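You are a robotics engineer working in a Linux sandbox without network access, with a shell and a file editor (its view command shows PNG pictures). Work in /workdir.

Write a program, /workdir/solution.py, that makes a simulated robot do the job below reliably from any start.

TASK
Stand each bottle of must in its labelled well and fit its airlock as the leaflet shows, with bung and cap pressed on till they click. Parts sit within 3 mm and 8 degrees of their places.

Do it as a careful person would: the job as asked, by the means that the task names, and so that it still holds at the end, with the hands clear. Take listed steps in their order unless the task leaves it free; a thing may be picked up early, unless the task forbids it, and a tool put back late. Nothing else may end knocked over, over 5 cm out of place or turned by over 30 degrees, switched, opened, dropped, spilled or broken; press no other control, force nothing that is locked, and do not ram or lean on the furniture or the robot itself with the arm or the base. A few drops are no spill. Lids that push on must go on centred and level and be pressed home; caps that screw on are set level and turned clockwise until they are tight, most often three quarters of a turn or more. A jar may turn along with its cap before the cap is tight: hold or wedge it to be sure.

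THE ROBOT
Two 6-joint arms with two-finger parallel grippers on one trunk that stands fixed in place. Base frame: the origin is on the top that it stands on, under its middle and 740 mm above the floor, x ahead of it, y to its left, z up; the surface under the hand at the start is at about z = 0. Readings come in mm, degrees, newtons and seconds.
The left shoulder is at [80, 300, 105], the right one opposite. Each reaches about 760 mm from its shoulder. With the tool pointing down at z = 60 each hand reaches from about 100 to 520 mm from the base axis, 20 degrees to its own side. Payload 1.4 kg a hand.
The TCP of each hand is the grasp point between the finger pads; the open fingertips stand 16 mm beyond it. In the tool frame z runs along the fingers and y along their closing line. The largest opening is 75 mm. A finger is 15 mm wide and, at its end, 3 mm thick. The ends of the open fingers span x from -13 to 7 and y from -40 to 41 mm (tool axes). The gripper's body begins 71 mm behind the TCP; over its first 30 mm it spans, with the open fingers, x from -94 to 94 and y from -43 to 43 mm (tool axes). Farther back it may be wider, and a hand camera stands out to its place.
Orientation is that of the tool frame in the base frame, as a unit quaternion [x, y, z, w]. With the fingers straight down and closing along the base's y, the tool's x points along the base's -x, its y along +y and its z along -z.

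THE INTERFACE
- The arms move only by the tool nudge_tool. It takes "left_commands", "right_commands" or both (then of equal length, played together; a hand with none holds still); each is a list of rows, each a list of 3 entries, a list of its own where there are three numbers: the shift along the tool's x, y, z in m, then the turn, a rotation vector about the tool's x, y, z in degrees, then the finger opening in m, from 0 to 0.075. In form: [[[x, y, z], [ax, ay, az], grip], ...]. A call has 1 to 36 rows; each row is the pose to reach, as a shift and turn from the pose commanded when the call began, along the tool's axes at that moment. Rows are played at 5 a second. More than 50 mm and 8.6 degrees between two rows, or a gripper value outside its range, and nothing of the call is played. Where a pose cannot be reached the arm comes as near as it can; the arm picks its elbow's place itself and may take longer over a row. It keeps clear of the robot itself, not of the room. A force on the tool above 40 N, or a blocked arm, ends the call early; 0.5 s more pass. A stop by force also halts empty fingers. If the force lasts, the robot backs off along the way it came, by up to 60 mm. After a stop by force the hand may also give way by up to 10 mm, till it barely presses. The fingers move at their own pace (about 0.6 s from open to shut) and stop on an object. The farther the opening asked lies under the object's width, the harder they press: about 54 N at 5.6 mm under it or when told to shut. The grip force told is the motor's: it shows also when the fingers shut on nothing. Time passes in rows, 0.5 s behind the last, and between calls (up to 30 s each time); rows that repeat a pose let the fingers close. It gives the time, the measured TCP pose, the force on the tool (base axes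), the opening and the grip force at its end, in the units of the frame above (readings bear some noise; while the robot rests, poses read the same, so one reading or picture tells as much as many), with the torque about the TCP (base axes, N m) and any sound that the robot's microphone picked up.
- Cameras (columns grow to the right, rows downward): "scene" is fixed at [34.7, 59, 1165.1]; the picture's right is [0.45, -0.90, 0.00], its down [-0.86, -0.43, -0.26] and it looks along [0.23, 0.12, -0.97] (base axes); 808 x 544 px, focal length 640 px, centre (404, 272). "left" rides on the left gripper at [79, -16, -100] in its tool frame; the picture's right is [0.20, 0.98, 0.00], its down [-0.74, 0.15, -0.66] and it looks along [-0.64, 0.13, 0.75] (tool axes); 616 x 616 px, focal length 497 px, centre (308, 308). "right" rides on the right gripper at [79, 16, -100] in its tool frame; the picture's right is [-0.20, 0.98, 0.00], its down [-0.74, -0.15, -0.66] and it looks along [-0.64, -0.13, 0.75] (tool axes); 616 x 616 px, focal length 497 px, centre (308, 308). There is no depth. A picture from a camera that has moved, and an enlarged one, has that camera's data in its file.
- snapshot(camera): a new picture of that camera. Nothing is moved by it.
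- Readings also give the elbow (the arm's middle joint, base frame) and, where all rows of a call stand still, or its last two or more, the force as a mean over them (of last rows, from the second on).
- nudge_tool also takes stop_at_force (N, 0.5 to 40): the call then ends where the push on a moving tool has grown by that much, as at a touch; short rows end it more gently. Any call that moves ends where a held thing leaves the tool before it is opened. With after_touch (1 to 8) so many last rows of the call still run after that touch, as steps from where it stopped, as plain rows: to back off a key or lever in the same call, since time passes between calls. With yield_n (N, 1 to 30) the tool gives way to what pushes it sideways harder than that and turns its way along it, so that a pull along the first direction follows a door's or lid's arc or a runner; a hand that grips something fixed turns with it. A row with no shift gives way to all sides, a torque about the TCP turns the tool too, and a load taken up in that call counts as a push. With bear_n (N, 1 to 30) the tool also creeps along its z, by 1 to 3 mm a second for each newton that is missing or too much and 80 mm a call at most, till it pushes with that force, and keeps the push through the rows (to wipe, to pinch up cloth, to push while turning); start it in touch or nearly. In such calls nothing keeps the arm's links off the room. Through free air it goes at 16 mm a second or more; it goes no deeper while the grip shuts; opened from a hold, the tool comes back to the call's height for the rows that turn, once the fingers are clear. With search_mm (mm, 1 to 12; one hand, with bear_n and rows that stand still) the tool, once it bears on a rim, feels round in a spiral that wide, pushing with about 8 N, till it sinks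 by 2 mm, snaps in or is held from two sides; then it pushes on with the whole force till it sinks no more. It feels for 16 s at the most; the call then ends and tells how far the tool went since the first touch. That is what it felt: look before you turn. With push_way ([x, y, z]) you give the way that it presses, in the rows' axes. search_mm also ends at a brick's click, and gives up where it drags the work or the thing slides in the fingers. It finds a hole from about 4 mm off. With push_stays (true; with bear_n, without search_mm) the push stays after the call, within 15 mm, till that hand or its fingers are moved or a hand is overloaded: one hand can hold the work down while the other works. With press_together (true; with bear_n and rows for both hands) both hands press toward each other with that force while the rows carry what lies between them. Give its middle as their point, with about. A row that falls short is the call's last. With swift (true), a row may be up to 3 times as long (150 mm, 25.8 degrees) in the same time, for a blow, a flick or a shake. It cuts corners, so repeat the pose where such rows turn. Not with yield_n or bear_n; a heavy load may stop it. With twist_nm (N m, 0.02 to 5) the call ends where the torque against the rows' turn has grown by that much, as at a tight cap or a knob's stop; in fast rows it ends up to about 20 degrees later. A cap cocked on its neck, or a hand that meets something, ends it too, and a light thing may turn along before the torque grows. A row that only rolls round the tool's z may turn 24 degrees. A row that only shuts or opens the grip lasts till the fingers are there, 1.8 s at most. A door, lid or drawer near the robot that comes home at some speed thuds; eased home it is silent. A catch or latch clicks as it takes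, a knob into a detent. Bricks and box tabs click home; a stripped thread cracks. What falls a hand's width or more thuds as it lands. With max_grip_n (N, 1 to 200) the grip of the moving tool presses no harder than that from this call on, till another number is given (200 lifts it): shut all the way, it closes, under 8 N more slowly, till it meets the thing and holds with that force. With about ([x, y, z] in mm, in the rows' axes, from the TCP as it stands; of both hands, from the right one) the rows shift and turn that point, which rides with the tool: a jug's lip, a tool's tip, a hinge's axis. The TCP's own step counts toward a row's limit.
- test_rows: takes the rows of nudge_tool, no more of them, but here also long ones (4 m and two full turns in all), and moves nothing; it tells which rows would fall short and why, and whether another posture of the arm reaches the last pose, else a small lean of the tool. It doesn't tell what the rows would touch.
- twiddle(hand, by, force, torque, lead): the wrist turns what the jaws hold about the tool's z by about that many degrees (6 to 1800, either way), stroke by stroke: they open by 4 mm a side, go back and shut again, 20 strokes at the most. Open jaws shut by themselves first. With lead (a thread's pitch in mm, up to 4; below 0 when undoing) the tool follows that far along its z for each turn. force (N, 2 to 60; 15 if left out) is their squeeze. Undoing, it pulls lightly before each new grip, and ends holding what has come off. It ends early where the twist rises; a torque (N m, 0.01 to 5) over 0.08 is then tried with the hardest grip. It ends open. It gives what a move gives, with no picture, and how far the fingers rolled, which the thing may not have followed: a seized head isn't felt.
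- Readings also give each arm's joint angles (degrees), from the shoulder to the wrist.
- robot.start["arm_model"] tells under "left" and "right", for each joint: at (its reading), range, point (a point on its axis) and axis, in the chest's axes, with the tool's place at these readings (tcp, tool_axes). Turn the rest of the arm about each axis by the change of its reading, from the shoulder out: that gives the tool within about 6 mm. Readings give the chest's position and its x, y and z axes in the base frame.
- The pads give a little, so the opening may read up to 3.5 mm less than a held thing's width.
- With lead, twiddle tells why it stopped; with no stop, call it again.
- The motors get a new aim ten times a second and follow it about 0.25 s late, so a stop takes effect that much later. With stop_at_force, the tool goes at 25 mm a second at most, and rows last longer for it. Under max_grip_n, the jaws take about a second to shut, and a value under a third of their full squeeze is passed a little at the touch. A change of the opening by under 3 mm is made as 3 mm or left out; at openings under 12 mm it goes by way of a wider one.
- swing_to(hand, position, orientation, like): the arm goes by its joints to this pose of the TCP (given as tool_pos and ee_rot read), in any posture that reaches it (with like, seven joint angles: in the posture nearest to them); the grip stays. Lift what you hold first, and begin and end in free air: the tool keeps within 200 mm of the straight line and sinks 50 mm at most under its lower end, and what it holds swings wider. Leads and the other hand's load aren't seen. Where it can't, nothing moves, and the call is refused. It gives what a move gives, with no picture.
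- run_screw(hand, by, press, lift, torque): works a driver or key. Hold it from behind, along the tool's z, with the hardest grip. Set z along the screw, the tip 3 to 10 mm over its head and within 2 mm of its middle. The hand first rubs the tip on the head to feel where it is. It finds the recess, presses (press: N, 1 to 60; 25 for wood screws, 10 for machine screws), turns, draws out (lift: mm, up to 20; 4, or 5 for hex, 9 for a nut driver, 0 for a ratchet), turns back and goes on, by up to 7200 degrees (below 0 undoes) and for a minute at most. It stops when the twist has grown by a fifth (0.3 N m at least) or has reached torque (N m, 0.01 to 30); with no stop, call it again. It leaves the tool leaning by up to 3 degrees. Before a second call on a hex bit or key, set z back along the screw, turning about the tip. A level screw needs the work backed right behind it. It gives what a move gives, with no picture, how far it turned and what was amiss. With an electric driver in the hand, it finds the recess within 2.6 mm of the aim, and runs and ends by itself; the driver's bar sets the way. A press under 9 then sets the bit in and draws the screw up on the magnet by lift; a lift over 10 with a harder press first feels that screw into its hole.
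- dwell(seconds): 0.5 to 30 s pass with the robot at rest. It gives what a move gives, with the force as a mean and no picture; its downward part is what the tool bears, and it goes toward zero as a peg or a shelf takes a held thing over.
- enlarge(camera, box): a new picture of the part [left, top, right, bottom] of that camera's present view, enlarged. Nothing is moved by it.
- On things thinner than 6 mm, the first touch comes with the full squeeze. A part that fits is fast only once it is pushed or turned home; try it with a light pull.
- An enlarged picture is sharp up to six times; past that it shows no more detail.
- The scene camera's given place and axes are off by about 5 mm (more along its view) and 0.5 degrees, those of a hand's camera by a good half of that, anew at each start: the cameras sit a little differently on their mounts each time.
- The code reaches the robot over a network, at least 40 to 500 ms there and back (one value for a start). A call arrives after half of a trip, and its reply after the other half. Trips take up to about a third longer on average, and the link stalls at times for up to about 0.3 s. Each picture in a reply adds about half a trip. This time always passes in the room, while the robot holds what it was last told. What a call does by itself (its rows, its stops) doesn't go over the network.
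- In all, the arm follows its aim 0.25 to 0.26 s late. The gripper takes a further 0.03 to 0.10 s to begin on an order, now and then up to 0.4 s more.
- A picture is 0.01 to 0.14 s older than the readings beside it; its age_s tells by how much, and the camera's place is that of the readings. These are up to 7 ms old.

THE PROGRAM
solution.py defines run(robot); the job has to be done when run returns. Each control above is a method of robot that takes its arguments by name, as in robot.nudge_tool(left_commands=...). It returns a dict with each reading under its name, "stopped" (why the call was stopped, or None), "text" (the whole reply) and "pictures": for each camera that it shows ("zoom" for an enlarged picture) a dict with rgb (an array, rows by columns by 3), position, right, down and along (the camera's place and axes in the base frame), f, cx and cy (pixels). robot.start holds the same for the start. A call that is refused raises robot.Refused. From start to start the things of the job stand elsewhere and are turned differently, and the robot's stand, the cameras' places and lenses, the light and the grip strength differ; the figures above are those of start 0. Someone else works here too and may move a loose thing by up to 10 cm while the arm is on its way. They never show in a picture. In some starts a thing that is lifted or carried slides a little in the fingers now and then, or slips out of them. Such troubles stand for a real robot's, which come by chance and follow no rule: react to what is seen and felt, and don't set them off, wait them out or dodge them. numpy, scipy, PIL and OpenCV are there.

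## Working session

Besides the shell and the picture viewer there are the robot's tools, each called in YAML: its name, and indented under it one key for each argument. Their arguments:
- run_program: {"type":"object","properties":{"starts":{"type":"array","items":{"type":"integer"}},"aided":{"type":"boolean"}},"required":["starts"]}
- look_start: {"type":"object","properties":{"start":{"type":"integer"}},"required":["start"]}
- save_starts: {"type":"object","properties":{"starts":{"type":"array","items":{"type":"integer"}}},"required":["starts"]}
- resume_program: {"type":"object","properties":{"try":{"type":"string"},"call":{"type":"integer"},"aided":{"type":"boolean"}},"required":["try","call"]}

Start 0 reads:
time_s: 0.0
left_tool_pos: [397.9, 293.6, 115.7]
left_ee_rot: [-0.002, 1.0, -0.005, -0.001]
left_contact_force: [-0.6, 0.5, -0.4]
left_moment: [-0.03, -0.02, 0.03]
left_opening: 74.9
left_grasp_force: 0.0
left_joint angles: [0.6, 24.7, 0.0, 76.5, 78.8, 89.4, 0.8]
left_elbow: [189.9, 298.0, 345.0]
right_tool_pos: [398.8, -294.1, 124.6]
right_ee_rot: [0.003, 1.0, 0.006, -0.004]
right_contact_force: [-0.6, 0.2, 0.4]
right_moment: [-0.01, -0.01, -0.02]
right_opening: 74.9
right_grasp_force: 0.0
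right_joint angles: [0.6, 25.5, 0.0, 73.5, 81.5, 89.3, 0.8]
right_elbow: [193.8, -298.9, 342.9]
chest position: [-0.1, -0.1, 104.8]
chest axes: [[1.0, 0.0, 0.0], [0.0, 1.0, 0.0], [0.0, 0.0, 1.0]]
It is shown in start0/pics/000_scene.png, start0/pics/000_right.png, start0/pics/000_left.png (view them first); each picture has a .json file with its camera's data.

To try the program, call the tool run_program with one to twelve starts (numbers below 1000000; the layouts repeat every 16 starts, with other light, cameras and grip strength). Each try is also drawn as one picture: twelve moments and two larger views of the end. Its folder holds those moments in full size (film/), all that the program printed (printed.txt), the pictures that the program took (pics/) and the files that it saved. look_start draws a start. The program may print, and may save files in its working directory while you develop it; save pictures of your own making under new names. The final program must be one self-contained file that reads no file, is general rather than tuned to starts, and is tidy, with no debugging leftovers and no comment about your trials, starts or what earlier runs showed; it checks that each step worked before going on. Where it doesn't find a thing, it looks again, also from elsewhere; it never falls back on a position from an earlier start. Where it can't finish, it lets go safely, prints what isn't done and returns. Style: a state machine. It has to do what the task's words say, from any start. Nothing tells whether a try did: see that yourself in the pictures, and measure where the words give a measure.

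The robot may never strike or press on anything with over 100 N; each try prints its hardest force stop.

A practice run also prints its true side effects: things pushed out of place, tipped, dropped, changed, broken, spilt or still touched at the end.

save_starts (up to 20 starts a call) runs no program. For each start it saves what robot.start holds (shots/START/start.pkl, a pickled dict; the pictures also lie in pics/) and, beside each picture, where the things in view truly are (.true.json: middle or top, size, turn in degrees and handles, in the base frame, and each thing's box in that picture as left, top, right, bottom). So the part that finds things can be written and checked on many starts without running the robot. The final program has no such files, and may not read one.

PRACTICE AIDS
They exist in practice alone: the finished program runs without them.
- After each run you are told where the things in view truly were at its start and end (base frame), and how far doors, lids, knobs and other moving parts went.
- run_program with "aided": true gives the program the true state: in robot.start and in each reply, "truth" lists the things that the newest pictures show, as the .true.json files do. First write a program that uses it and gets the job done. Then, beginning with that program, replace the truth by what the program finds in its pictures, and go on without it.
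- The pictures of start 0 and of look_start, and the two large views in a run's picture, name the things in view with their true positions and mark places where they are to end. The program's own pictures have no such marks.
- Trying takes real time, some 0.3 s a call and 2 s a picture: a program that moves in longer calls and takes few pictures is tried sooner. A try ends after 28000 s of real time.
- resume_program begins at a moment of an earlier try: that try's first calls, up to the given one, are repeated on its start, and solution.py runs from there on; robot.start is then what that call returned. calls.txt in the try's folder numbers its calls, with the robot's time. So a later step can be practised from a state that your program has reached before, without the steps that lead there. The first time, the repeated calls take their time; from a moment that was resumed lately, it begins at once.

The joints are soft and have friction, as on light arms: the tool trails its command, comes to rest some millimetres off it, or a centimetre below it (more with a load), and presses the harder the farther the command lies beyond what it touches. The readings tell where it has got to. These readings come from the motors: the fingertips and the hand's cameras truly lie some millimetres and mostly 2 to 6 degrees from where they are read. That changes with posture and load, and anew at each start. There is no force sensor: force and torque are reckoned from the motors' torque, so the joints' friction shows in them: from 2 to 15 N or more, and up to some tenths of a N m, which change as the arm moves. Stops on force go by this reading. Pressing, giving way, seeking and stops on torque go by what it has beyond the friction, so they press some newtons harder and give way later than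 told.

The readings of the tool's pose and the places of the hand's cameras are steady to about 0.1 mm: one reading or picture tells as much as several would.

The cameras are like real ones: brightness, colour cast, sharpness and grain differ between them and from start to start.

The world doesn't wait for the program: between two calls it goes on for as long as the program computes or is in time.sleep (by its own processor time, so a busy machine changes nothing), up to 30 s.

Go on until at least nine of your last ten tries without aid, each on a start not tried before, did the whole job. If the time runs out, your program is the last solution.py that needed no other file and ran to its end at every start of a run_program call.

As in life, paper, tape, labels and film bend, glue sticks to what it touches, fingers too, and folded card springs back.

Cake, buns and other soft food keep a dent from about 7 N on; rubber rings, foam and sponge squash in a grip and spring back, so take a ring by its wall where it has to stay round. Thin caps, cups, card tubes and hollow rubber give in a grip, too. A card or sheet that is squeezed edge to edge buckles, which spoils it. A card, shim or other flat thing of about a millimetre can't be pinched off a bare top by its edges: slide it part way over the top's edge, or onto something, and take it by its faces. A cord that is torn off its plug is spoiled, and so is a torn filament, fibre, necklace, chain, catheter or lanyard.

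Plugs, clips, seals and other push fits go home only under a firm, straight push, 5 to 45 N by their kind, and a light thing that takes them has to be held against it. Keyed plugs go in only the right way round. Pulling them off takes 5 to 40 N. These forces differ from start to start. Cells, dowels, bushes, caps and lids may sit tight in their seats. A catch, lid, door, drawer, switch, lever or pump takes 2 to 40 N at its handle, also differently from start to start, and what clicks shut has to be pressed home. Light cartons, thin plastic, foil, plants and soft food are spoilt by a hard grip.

```bash
cd /workdir; ls -laR . | head -50; cat start0/pics/*.json; nproc; free -g; python3 -V
```

```text
.:
total 16
drwxr-xr-x  4 agent agent 4096 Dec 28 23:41 .
drwxr-xr-x 22 root  root  4096 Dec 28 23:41 ..
drwxr-xr-x  2 agent agent 4096 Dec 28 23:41 pics
drwxr-xr-x  3 agent agent 4096 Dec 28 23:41 start0

./pics:
total 8
drwxr-xr-x 2 agent agent 4096 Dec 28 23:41 .
drwxr-xr-x 4 agent agent 4096 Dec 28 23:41 ..

./start0:
total 12
drwxr-xr-x 3 agent agent 4096 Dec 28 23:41 .
drwxr-xr-x 4 agent agent 4096 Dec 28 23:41 ..
drwxr-xr-x 2 agent agent 4096 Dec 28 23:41 pics

./start0/pics:
total 1508
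drwxr-xr-x 2 agent agent   4096 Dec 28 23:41 .
drwxr-xr-x 3 agent agent   4096 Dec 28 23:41 ..
-rw-r--r-- 1 agent agent    193 Jan  1  1970 000_left.json
-rw-r--r-- 1 agent agent 428253 Jan  1  1970 000_left.png
-rw-r--r-- 1 agent agent    196 Jan  1  1970 000_right.json
-rw-r--r-- 1 agent agent 393051 Jan  1  1970 000_right.png
-rw-r--r-- 1 agent agent    194 Jan  1  1970 000_scene.json
-rw-r--r-- 1 agent agent 699871 Jan  1  1970 000_scene.png
{"position": [319.8, 280.1, 216.3], "right": [-0.205, 0.9787, -0.011], "down": [0.739, 0.1622, 0.6539], "along": [0.6417, 0.1259, -0.7566], "f": 496.7, "cx": 308.0, "cy": 308.0, "age_s": 0.084}{"position": [321.0, -278.1, 225.8], "right": [0.2089, 0.9779, 0.0094], "down": [0.7432, -0.165, 0.6484], "along": [0.6356, -0.1284, -0.7612], "f": 496.7, "cx": 308.0, "cy": 308.0, "age_s": 0.095}{"position": [34.7, 59.0, 1165.1], "right": [0.4459, -0.8951, 0.0], "down": [-0.8639, -0.4304, -0.2616], "along": [0.2341, 0.1166, -0.9652], "f": 640.3, "cx": 404.0, "cy": 272.0, "age_s": 0.097}2
               total        used        free      shared  buff/cache   available
Mem:               3           0           3           0           0           3
Swap:              0           0           0
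Python 3.13.15
```

View /workdir/start0/pics/000_scene.png

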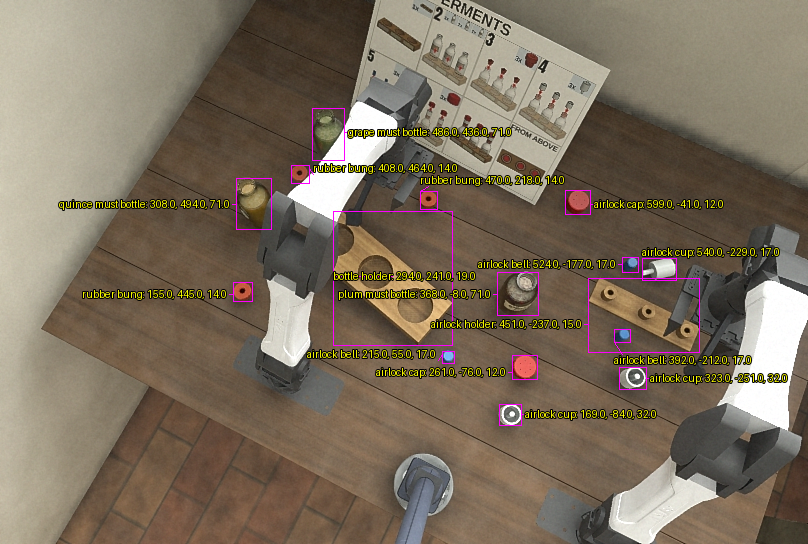

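View /workdir/start0/pics/000_right.png

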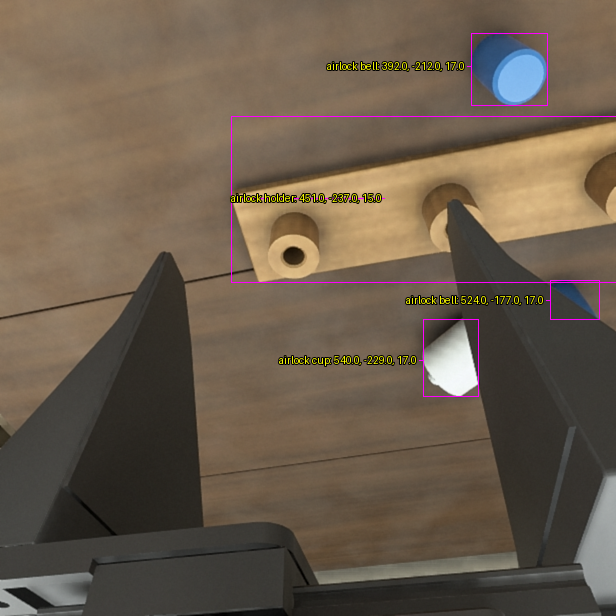

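View /workdir/start0/pics/000_left.png

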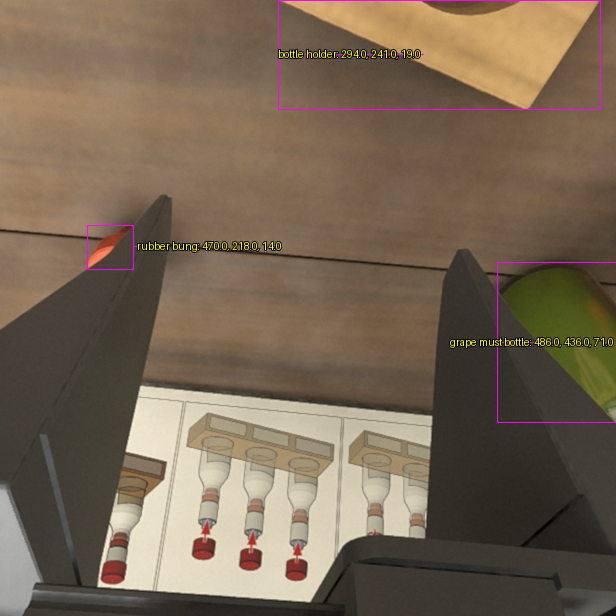

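save_starts:
  starts: [0,1,2,3,4,5,6,7,8,9,10,11,12,13,14,15]

```text
shots/0: start.pkl, pics/000_scene.true.json, pics/000_right.true.json, pics/000_left.true.json
shots/1: start.pkl, pics/000_scene.true.json, pics/000_right.true.json, pics/000_left.true.json
shots/2: start.pkl, pics/000_scene.true.json, pics/000_right.true.json, pics/000_left.true.json
shots/3: start.pkl, pics/000_scene.true.json, pics/000_right.true.json, pics/000_left.true.json
shots/4: start.pkl, pics/000_scene.true.json, pics/000_right.true.json, pics/000_left.true.json
shots/5: start.pkl, pics/000_scene.true.json, pics/000_right.true.json, pics/000_left.true.json
shots/6: start.pkl, pics/000_scene.true.json, pics/000_right.true.json, pics/000_left.true.json
shots/7: start.pkl, pics/000_scene.true.json, pics/000_right.true.json, pics/000_left.true.json
shots/8: start.pkl, pics/000_scene.true.json, pics/000_right.true.json, pics/000_left.true.json
shots/9: start.pkl, pics/000_scene.true.json, pics/000_right.true.json, pics/000_left.true.json
shots/10: start.pkl, pics/000_scene.true.json, pics/000_right.true.json, pics/000_left.true.json
shots/11: start.pkl, pics/000_scene.true.json, pics/000_right.true.json, pics/000_left.true.json
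shots/12: start.pkl, pics/000_scene.true.json, pics/000_right.true.json, pics/000_left.true.json
shots/13: start.pkl, pics/000_scene.true.json, pics/000_right.true.json, pics/000_left.true.json
shots/14: start.pkl, pics/000_scene.true.json, pics/000_right.true.json, pics/000_left.true.json
shots/15: start.pkl, pics/000_scene.true.json, pics/000_right.true.json, pics/000_left.true.json
```

look_start:
  start: 1

```text
time_s: 0.0
left_tool_pos: [397.0, 295.9, 122.6]
left_ee_rot: [-0.003, 1.0, -0.004, 0.002]
left_contact_force: [-0.1, -0.4, 0.1]
left_moment: [-0.01, 0.0, 0.0]
left_opening: 75.0
left_grasp_force: 0.0
left_joint angles: [0.4, 24.3, 0.0, 75.5, 80.0, 89.6, 0.8]
left_elbow: [188.9, 298.9, 346.1]
right_tool_pos: [397.4, -294.3, 126.0]
right_ee_rot: [0.003, 1.0, 0.007, -0.004]
right_contact_force: [0.1, 0.3, -1.0]
right_moment: [0.01, 0.01, 0.03]
right_opening: 75.0
right_grasp_force: 0.2
right_joint angles: [0.5, 25.0, 0.0, 73.8, 81.6, 89.2, 0.8]
right_elbow: [192.1, -299.0, 343.9]
chest position: [0.0, -0.0, 105.1]
chest axes: [[1.0, 0.0, 0.0], [0.0, 1.0, 0.0], [0.0, 0.0, 1.0]]
pictures: runs/002_start1/pics/000_scene.png, runs/002_start1/pics/000_right.png, runs/002_start1/pics/000_left.png
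```

```bash
cd /workdir; ls -R shots/0 runs; cat shots/0/pics/000_scene.true.json; echo; python3 -c "
import pickle
s=pickle.load(open('shots/0/start.pkl','rb'))
for k,v in s.items():
    if k=='pictures':
        for c,p in v.items(): print(c,{a:(b if a!='rgb' else b.shape) for a,b in p.items()})
    else: print(k,':',v)
"; pip list 2>/dev/null; which gcc g++ cc clang
```

```text
runs:
002_start1

runs/002_start1:
pics

runs/002_start1/pics:
000_left.json
000_left.png
000_right.json
000_right.png
000_scene.json
000_scene.png

shots/0:
pics
start.pkl

shots/0/pics:
000_left.json
000_left.png
000_left.true.json
000_right.json
000_right.png
000_right.true.json
000_scene.json
000_scene.png
000_scene.true.json
{"time_s": 0.0, "things": [{"name": "bottle holder", "centre": [294.0, 241.0, 19.0], "size": [288.0, 96.0, 38.0], "yaw": 76.0, "tilt": 0, "foot_top_z": [0.0, 38.0], "box": [333, 211, 452, 345]}, {"name": "plum must bottle", "centre": [368.0, -8.0, 71.0], "size": [60.0, 60.0, 142.0], "yaw": -62.0, "tilt": 0, "foot_top_z": [0.0, 142.0], "box": [497, 272, 538, 315]}, {"name": "airlock cup", "centre": [169.0, -84.0, 32.0], "size": [34.0, 34.0, 64.0], "yaw": 111.0, "tilt": 0, "foot_top_z": [0.0, 64.0], "box": [499, 404, 521, 425]}, {"name": "airlock bell", "centre": [215.0, 55.0, 17.0], "size": [19.0, 19.0, 33.0], "yaw": 24.0, "tilt": 0, "foot_top_z": [0.0, 33.0], "box": [442, 351, 454, 363]}, {"name": "grape must bottle", "centre": [486.0, 436.0, 71.0], "size": [60.0, 60.0, 142.0], "yaw": 124.0, "tilt": 0, "foot_top_z": [0.0, 142.0], "box": [312, 108, 344, 160]}, {"name": "airlock cup", "centre": [323.0, -251.0, 32.0], "size": [34.0, 34.0, 64.0], "yaw": 118.0, "tilt": 0, "foot_top_z": [0.0, 64.0], "box": [619, 367, 646, 389]}, {"name": "airlock bell", "centre": [392.0, -212.0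, 17.0], "size": [19.0, 19.0, 33.0], "yaw": 153.0, "tilt": 0, "foot_top_z": [0.0, 33.0], "box": [614, 329, 630, 342]}, {"name": "quince must bottle", "centre": [308.0, 494.0, 71.0], "size": [60.0, 60.0, 142.0], "yaw": -150.0, "tilt": 0, "foot_top_z": [0.0, 142.0], "box": [236, 178, 271, 229]}, {"name": "airlock cup", "centre": [540.0, -229.0, 17.0], "size": [34.0, 34.0, 64.0], "yaw": -141.0, "tilt": 90, "foot_top_z": [-2.0, 36.0], "box": [642, 258, 676, 280]}, {"name": "airlock bell", "centre": [524.0, -177.0, 17.0], "size": [19.0, 19.0, 33.0], "yaw": 77.0, "tilt": 0, "foot_top_z": [0.0, 33.0], "box": [622, 257, 638, 272]}, {"name": "rubber bung", "centre": [470.0, 218.0, 14.0], "size": [32.0, 32.0, 28.0], "yaw": 75.0, "tilt": 0, "foot_top_z": [0.0, 28.0], "box": [420, 191, 437, 209]}, {"name": "airlock cap", "centre": [261.0, -76.0, 12.0], "size": [41.0, 41.0, 24.0], "yaw": -95.0, "tilt": 0, "foot_top_z": [0.0, 24.0], "box": [512, 355, 537, 379]}, {"name": "rubber bung", "centre": [155.0, 445.0, 14.0], "size": [32.0, 32.0, 28.0], "yaw": 136.0, "tilt": 0, "foot_top_z": [0.0, 28.0], "box": [233, 282, 252, 301]}, {"name": "airlock cap", "centre": [599.0, -41.0, 12.0], "size": [41.0, 41.0, 24.0], "yaw": -127.0, "tilt": 0, "foot_top_z": [0.0, 24.0], "box": [565, 190, 590, 214]}, {"name": "rubber bung", "centre": [408.0, 464.0, 14.0], "size": [32.0, 32.0, 28.0], "yaw": -148.0, "tilt": 0, "foot_top_z": [0.0, 28.0], "box": [291, 165, 309, 183]}, {"name": "airlock holder", "centre": [451.0, -237.0, 15.0], "size": [202.0, 52.0, 30.0], "yaw": -92.0, "tilt": 0, "foot_top_z": [0.0, 30.0], "box": [588, 278, 699, 352]}]}
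stopped : None
text : time_s: 0.0
left_tool_pos: [397.9, 293.6, 115.7]
left_ee_rot: [-0.002, 1.0, -0.005, -0.001]
left_contact_force: [-0.6, 0.5, -0.4]
left_moment: [-0.03, -0.02, 0.03]
left_opening: 74.9
left_grasp_force: 0.0
left_joint angles: [0.6, 24.7, 0.0, 76.5, 78.8, 89.4, 0.8]
left_elbow: [189.9, 298.0, 345.0]
right_tool_pos: [398.8, -294.1, 124.6]
right_ee_rot: [0.003, 1.0, 0.006, -0.004]
right_contact_force: [-0.6, 0.2, 0.4]
right_moment: [-0.01, -0.01, -0.02]
right_opening: 74.9
right_grasp_force: 0.0
right_joint angles: [0.6, 25.5, 0.0, 73.5, 81.5, 89.3, 0.8]
right_elbow: [193.8, -298.9, 342.9]
chest position: [-0.1, -0.1, 104.8]
chest axes: [[1.0, 0.0, 0.0], [0.0, 1.0, 0.0], [0.0, 0.0, 1.0]]
time_s : 0.0
left_tool_pos : [397.9, 293.6, 115.7]
left_ee_rot : [-0.002, 1.0, -0.005, -0.001]
left_contact_force : [-0.6, 0.5, -0.4]
left_moment : [-0.03, -0.02, 0.03]
left_opening : 74.9
left_grasp_force : 0.0
left_joint angles : [0.6, 24.7, 0.0, 76.5, 78.8, 89.4, 0.8]
left_elbow : [189.9, 298.0, 345.0]
right_tool_pos : [398.8, -294.1, 124.6]
right_ee_rot : [0.003, 1.0, 0.006, -0.004]
right_contact_force : [-0.6, 0.2, 0.4]
right_moment : [-0.01, -0.01, -0.02]
right_opening : 74.9
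right_grasp_force : 0.0
right_joint angles : [0.6, 25.5, 0.0, 73.5, 81.5, 89.3, 0.8]
right_elbow : [193.8, -298.9, 342.9]
chest position : [-0.1, -0.1, 104.8]
chest axes : [[1.0, 0.0, 0.0], [0.0, 1.0, 0.0], [0.0, 0.0, 1.0]]
scene {'position': array([  34.7,   59. , 1165.1]), 'right': array([ 0.4459, -0.8951,  0.    ]), 'down': array([-0.8639, -0.4304, -0.2616]), 'along': array([ 0.2341,  0.1166, -0.9652]), 'f': 640.3, 'cx': 404.0, 'cy': 272.0, 'age_s': 0.097, 'rgb': (544, 808, 3)}
right {'position': array([ 321. , -278.1,  225.8]), 'right': array([0.2089, 0.9779, 0.0094]), 'down': array([ 0.7432, -0.165 ,  0.6484]), 'along': array([ 0.6356, -0.1284, -0.7612]), 'f': 496.7, 'cx': 308.0, 'cy': 308.0, 'age_s': 0.095, 'rgb': (616, 616, 3)}
left {'position': array([319.8, 280.1, 216.3]), 'right': array([-0.205 ,  0.9787, -0.011 ]), 'down': array([0.739 , 0.1622, 0.6539]), 'along': array([ 0.6417,  0.1259, -0.7566]), 'f': 496.7, 'cx': 308.0, 'cy': 308.0, 'age_s': 0.084, 'rgb': (616, 616, 3)}
arm_model : {'left': {'at': [0.65, 24.72, 0.0, 76.52, 78.85, 89.37, 0.84], 'range': [[-148.0, 173.0], [-88.0, 118.0], [0.0, 0.0], [2.0, 175.0], [-88.0, 88.0], [2.0, 178.0], [-118.0, 118.0]], 'point': [[60.0, 300.0, -40.9], [80.0, 299.7, 0.0], [80.0, 299.7, 0.0], [190.4, 298.5, 239.8], [442.4, 295.6, 251.0], [481.7, 295.2, 176.9], [442.2, 295.3, 141.7]], 'axis': [[0.0, 0.0, -1.0], [0.0113, 0.9999, 0.0], [0.0, 0.0, 0.0], [0.0113, 0.9999, 0.0], [0.0113, 0.9999, 0.0], [0.9999, -0.0113, -0.0014], [0.0016, 0.011, 0.9999]], 'slides': [False, False, False, False, False, False, False], 'tcp': [398.0, 293.7, 10.7], 'tool_axes': [[-1.0, -0.0033, 0.0016], [-0.0033, 0.9999, -0.011], [-0.0016, -0.011, -0.9999]]}, 'right': {'at': [0.55, 25.47, 0.0, 73.49, 81.52, 89.31, 0.81], 'range': [[-148.0, 173.0], [-88.0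, 118.0], [0.0, 0.0], [2.0, 175.0], [-88.0, 88.0], [2.0, 178.0], [-118.0, 118.0]], 'point': [[60.0, -300.0, -40.9], [80.0, -299.8, 0.0], [80.0, -299.8, 0.0], [193.5, -298.7, 238.4], [444.9, -296.3, 259.5], [483.7, -295.9, 185.2], [444.0, -295.9, 150.2]], 'axis': [[0.0, 0.0, 1.0], [-0.0097, 1.0, 0.0], [0.0, 0.0, 0.0], [-0.0097, 1.0, 0.0], [-0.0097, 1.0, 0.0], [-0.9999, -0.0097, 0.0084], [-0.0085, 0.012, -0.9999]], 'slides': [False, False, False, False, False, False, False], 'tcp': [398.8, -294.1, 19.6], 'tool_axes': [[-1.0, 0.0045, 0.0086], [0.0046, 0.9999, 0.0119], [-0.0085, 0.012, -0.9999]]}}which: no gcc in (/usr/local/sbin:/usr/local/bin:/usr/sbin:/usr/bin:/sbin:/bin)
which: no g++ in (/usr/local/sbin:/usr/local/bin:/usr/sbin:/usr/bin:/sbin:/bin)
which: no cc in (/usr/local/sbin:/usr/local/bin:/usr/sbin:/usr/bin:/sbin:/bin)
which: no clang in (/usr/local/sbin:/usr/local/bin:/usr/sbin:/usr/bin:/sbin:/bin)
```

View /workdir/runs/002_start1/pics/000_scene.png

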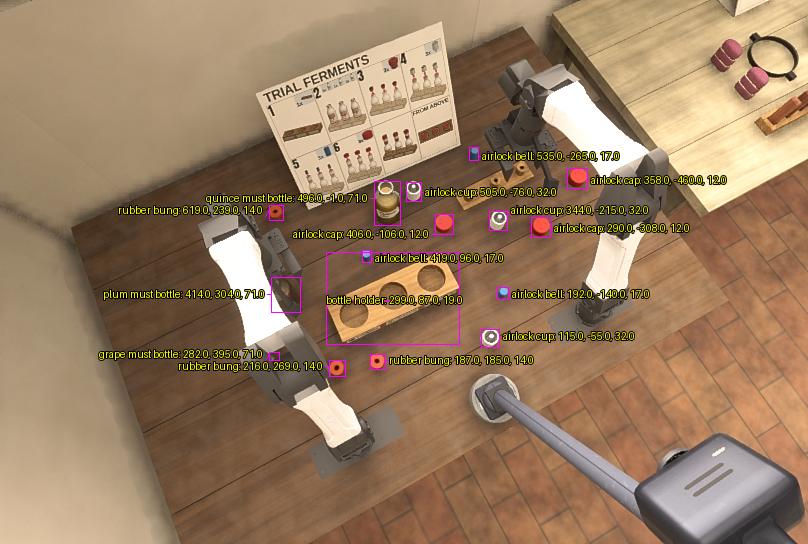

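```bash
cd /workdir; mkdir -p v; python3 -c "
import cv2, numpy as np
print(cv2.__version__, np.__version__)
import scipy; print(scipy.__version__)
for g in range(4):
    ims=[cv2.imread(f'shots/{i}/pics/000_scene.png') for i in range(g*4,g*4+4)]
    print([i.shape for i in ims])
    ims=[cv2.resize(i,(808,544)) for i in ims]
    cv2.imwrite(f'v/m{g}.png',np.vstack([np.hstack(ims[:2]),np.hstack(ims[2:])]))
import json
for i in range(16):
    print('---',i, open(f'shots/{i}/pics/000_scene.json').read())
    T={}
    for c in ['scene','left','right']:
        for t in json.load(open(f'shots/{i}/pics/000_{c}.true.json'))['things']:
            T[(t['name'],tuple(t['centre']))]=t
    for k in sorted(T): print('  ',k[0],[int(x) for x in k[1]],T[k]['size'],T[k]['yaw'],T[k]['tilt'])
" > v/layouts.txt; head -80 v/layouts.txt; python3 -c "import importlib.metadata as m; print([d.name for d in m.distributions()])"
```

```text
4.12.0 2.3.5
1.16.1
[(544, 808, 3), (544, 808, 3), (544, 808, 3), (544, 808, 3)]
[(544, 808, 3), (544, 808, 3), (544, 808, 3), (544, 808, 3)]
[(544, 808, 3), (544, 808, 3), (544, 808, 3), (544, 808, 3)]
[(544, 808, 3), (544, 808, 3), (544, 808, 3), (544, 808, 3)]
--- 0 {"position": [34.7, 59.0, 1165.1], "right": [0.4459, -0.8951, 0.0], "down": [-0.8639, -0.4304, -0.2616], "along": [0.2341, 0.1166, -0.9652], "f": 640.3, "cx": 404.0, "cy": 272.0, "age_s": 0.097}
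   airlock bell [215, 55, 17] [19.0, 19.0, 33.0] 24.0 0
   airlock bell [392, -212, 17] [19.0, 19.0, 33.0] 153.0 0
   airlock bell [524, -177, 17] [19.0, 19.0, 33.0] 77.0 0
   airlock cap [261, -76, 12] [41.0, 41.0, 24.0] -95.0 0
   airlock cap [599, -41, 12] [41.0, 41.0, 24.0] -127.0 0
   airlock cup [169, -84, 32] [34.0, 34.0, 64.0] 111.0 0
   airlock cup [323, -251, 32] [34.0, 34.0, 64.0] 118.0 0
   airlock cup [540, -229, 17] [34.0, 34.0, 64.0] -141.0 90
   airlock holder [451, -237, 15] [202.0, 52.0, 30.0] -92.0 0
   bottle holder [294, 241, 19] [288.0, 96.0, 38.0] 76.0 0
   grape must bottle [486, 436, 71] [60.0, 60.0, 142.0] 124.0 0
   plum must bottle [368, -8, 71] [60.0, 60.0, 142.0] -62.0 0
   quince must bottle [308, 494, 71] [60.0, 60.0, 142.0] -150.0 0
   rubber bung [155, 445, 14] [32.0, 32.0, 28.0] 136.0 0
   rubber bung [408, 464, 14] [32.0, 32.0, 28.0] -148.0 0
   rubber bung [470, 218, 14] [32.0, 32.0, 28.0] 75.0 0
--- 1 {"position": [56.6, 181.4, 1070.2], "right": [-0.4667, -0.8844, 0.0], "down": [-0.8459, 0.4464, -0.2918], "along": [0.2581, -0.1362, -0.9565], "f": 474.3, "cx": 404.0, "cy": 272.0, "age_s": 0.021}
   airlock bell [192, -140, 17] [19.0, 19.0, 33.0] 176.0 0
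   airlock bell [419, 96, 17] [19.0, 19.0, 33.0] -128.0 0
   airlock bell [535, -265, 17] [19.0, 19.0, 33.0] 41.0 0
   airlock cap [290, -308, 12] [41.0, 41.0, 24.0] -162.0 0
   airlock cap [358, -460, 12] [41.0, 41.0, 24.0] 32.0 0
   airlock cap [406, -106, 12] [41.0, 41.0, 24.0] 30.0 0
   airlock cup [115, -55, 32] [34.0, 34.0, 64.0] -158.0 0
   airlock cup [344, -215, 32] [34.0, 34.0, 64.0] -52.0 0
   airlock cup [505, -76, 32] [34.0, 34.0, 64.0] -90.0 0
   bottle holder [299, 87, 19] [288.0, 96.0, 38.0] -93.0 0
   grape must bottle [282, 395, 71] [60.0, 60.0, 142.0] 95.0 0
   plum must bottle [414, 304, 71] [60.0, 60.0, 142.0] 145.0 0
   quince must bottle [496, -1, 71] [60.0, 60.0, 142.0] -112.0 0
   rubber bung [187, 185, 14] [32.0, 32.0, 28.0] -158.0 0
   rubber bung [216, 269, 14] [32.0, 32.0, 28.0] 71.0 0
   rubber bung [619, 239, 14] [32.0, 32.0, 28.0] 113.0 0
--- 2 {"position": [-3.3, -17.0, 1093.2], "right": [0.2946, -0.9556, 0.0], "down": [-0.8999, -0.2775, -0.3364], "along": [0.3214, 0.0991, -0.9417], "f": 726.7, "cx": 404.0, "cy": 272.0, "age_s": 0.025}
   airlock bell [199, -212, 17] [19.0, 19.0, 33.0] -9.0 0
   airlock bell [370, -92, 17] [19.0, 19.0, 33.0] 77.0 0
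   airlock bell [388, 196, 17] [19.0, 19.0, 33.0] -169.0 0
   airlock cap [216, -345, 12] [41.0, 41.0, 24.0] -65.0 0
   airlock cap [226, -56, 12] [41.0, 41.0, 24.0] -53.0 0
   airlock cap [394, -383, 12] [41.0, 41.0, 24.0] 117.0 0
   airlock cup [128, -182, 32] [34.0, 34.0, 64.0] -85.0 0
   airlock cup [425, -279, 32] [34.0, 34.0, 64.0] -21.0 0
   airlock cup [501, -98, 40] [34.0, 34.0, 64.0] -100.0 0
   bottle holder [282, 137, 19] [288.0, 96.0, 38.0] -85.0 0
   grape must bottle [505, 281, 71] [60.0, 60.0, 142.0] 120.0 0
   plum must bottle [409, 84, 71] [60.0, 60.0, 142.0] -105.0 0
   quince must bottle [280, 513, 71] [60.0, 60.0, 142.0] -130.0 0
   rubber bung [110, 136, 14] [32.0, 32.0, 28.0] 142.0 0
   rubber bung [303, 363, 14] [32.0, 32.0, 28.0] 87.0 0
   rubber bung [408, 284, 14] [32.0, 32.0, 28.0] -107.0 0
--- 3 {"position": [-94.1, -20.7, 626.1], "right": [-0.3, -0.9539, 0.0], "down": [-0.8214, 0.2583, -0.5085], "along": [0.4851, -0.1525, -0.861], "f": 341.4, "cx": 404.0, "cy": 272.0, "age_s": 0.037}
   airlock bell [294, -285, 17] [19.0, 19.0, 33.0] -17.0 0
   airlock bell [334, -413, 17] [19.0, 19.0, 33.0] 142.0 0
   airlock bell [489, -302, 17] [19.0, 19.0, 33.0] 69.0 0
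   airlock cap [311, -352, 12] [41.0, 41.0, 24.0] 93.0 0
   airlock cap [323, -714, 12] [41.0, 41.0, 24.0] 101.0 0
   airlock cap [336, -225, 12] [41.0, 41.0, 24.0] -70.0 0
   airlock cup [135, -582, 32] [34.0, 34.0, 64.0] 118.0 0
   airlock cup [307, -572, 32] [34.0, 34.0, 64.0] -57.0 0
   airlock cup [397, -226, 32] [34.0, 34.0, 64.0] 5.0 0
   bottle holder [210, -116, 19] [288.0, 96.0, 38.0] -176.0 0
   grape must bottle [108, 68, 71] [60.0, 60.0, 142.0] -48.0 0
   plum must bottle [419, 28, 71] [60.0, 60.0, 142.0] 172.0 0
   quince must bottle [439, -107, 71] [60.0, 60.0, 142.0] 8.0 0
   rubber bung [163, -264, 14] [32.0, 32.0, 28.0] -72.0 0
   rubber bung [445, 163, 14] [32.0, 32.0, 28.0] 65.0 0
   rubber bung [518, 245, 14] [32.0, 32.0, 28.0] -54.0 0
--- 4 {"position": [-109.5, -512.1, 983.7], "right": [0.7851, -0.6194, 0.0], "down": [-0.5347, -0.6777, -0.5048], "along": [0.3127, 0.3963, -0.8632], "f": 526.7, "cx": 404.0, "cy": 272.0, "age_s": 0.093}
   airlock bell [152, -125, 17] [19.0, 19.0, 33.0] -94.0 0
   airlock bell [193, -404, 17] [19.0, 19.0, 33.0] 116.0 0
   airlock bell [358, -307, 17] [19.0, 19.0, 33.0] 6.0 0
   airlock cap [271, -375, 12] [41.0, 41.0, 24.0] 176.0 0
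   airlock cap [330, -514, 12] [41.0, 41.0, 24.0] -140.0 0
['opencv-python-headless', 'PyOpenGL', 'scipy', 'pillow', 'fsspec', 'numpy', 'absl-py', 'glfw', 'mujoco', 'etils', 'typing_extensions', 'importlib_resources', 'zipp']
```

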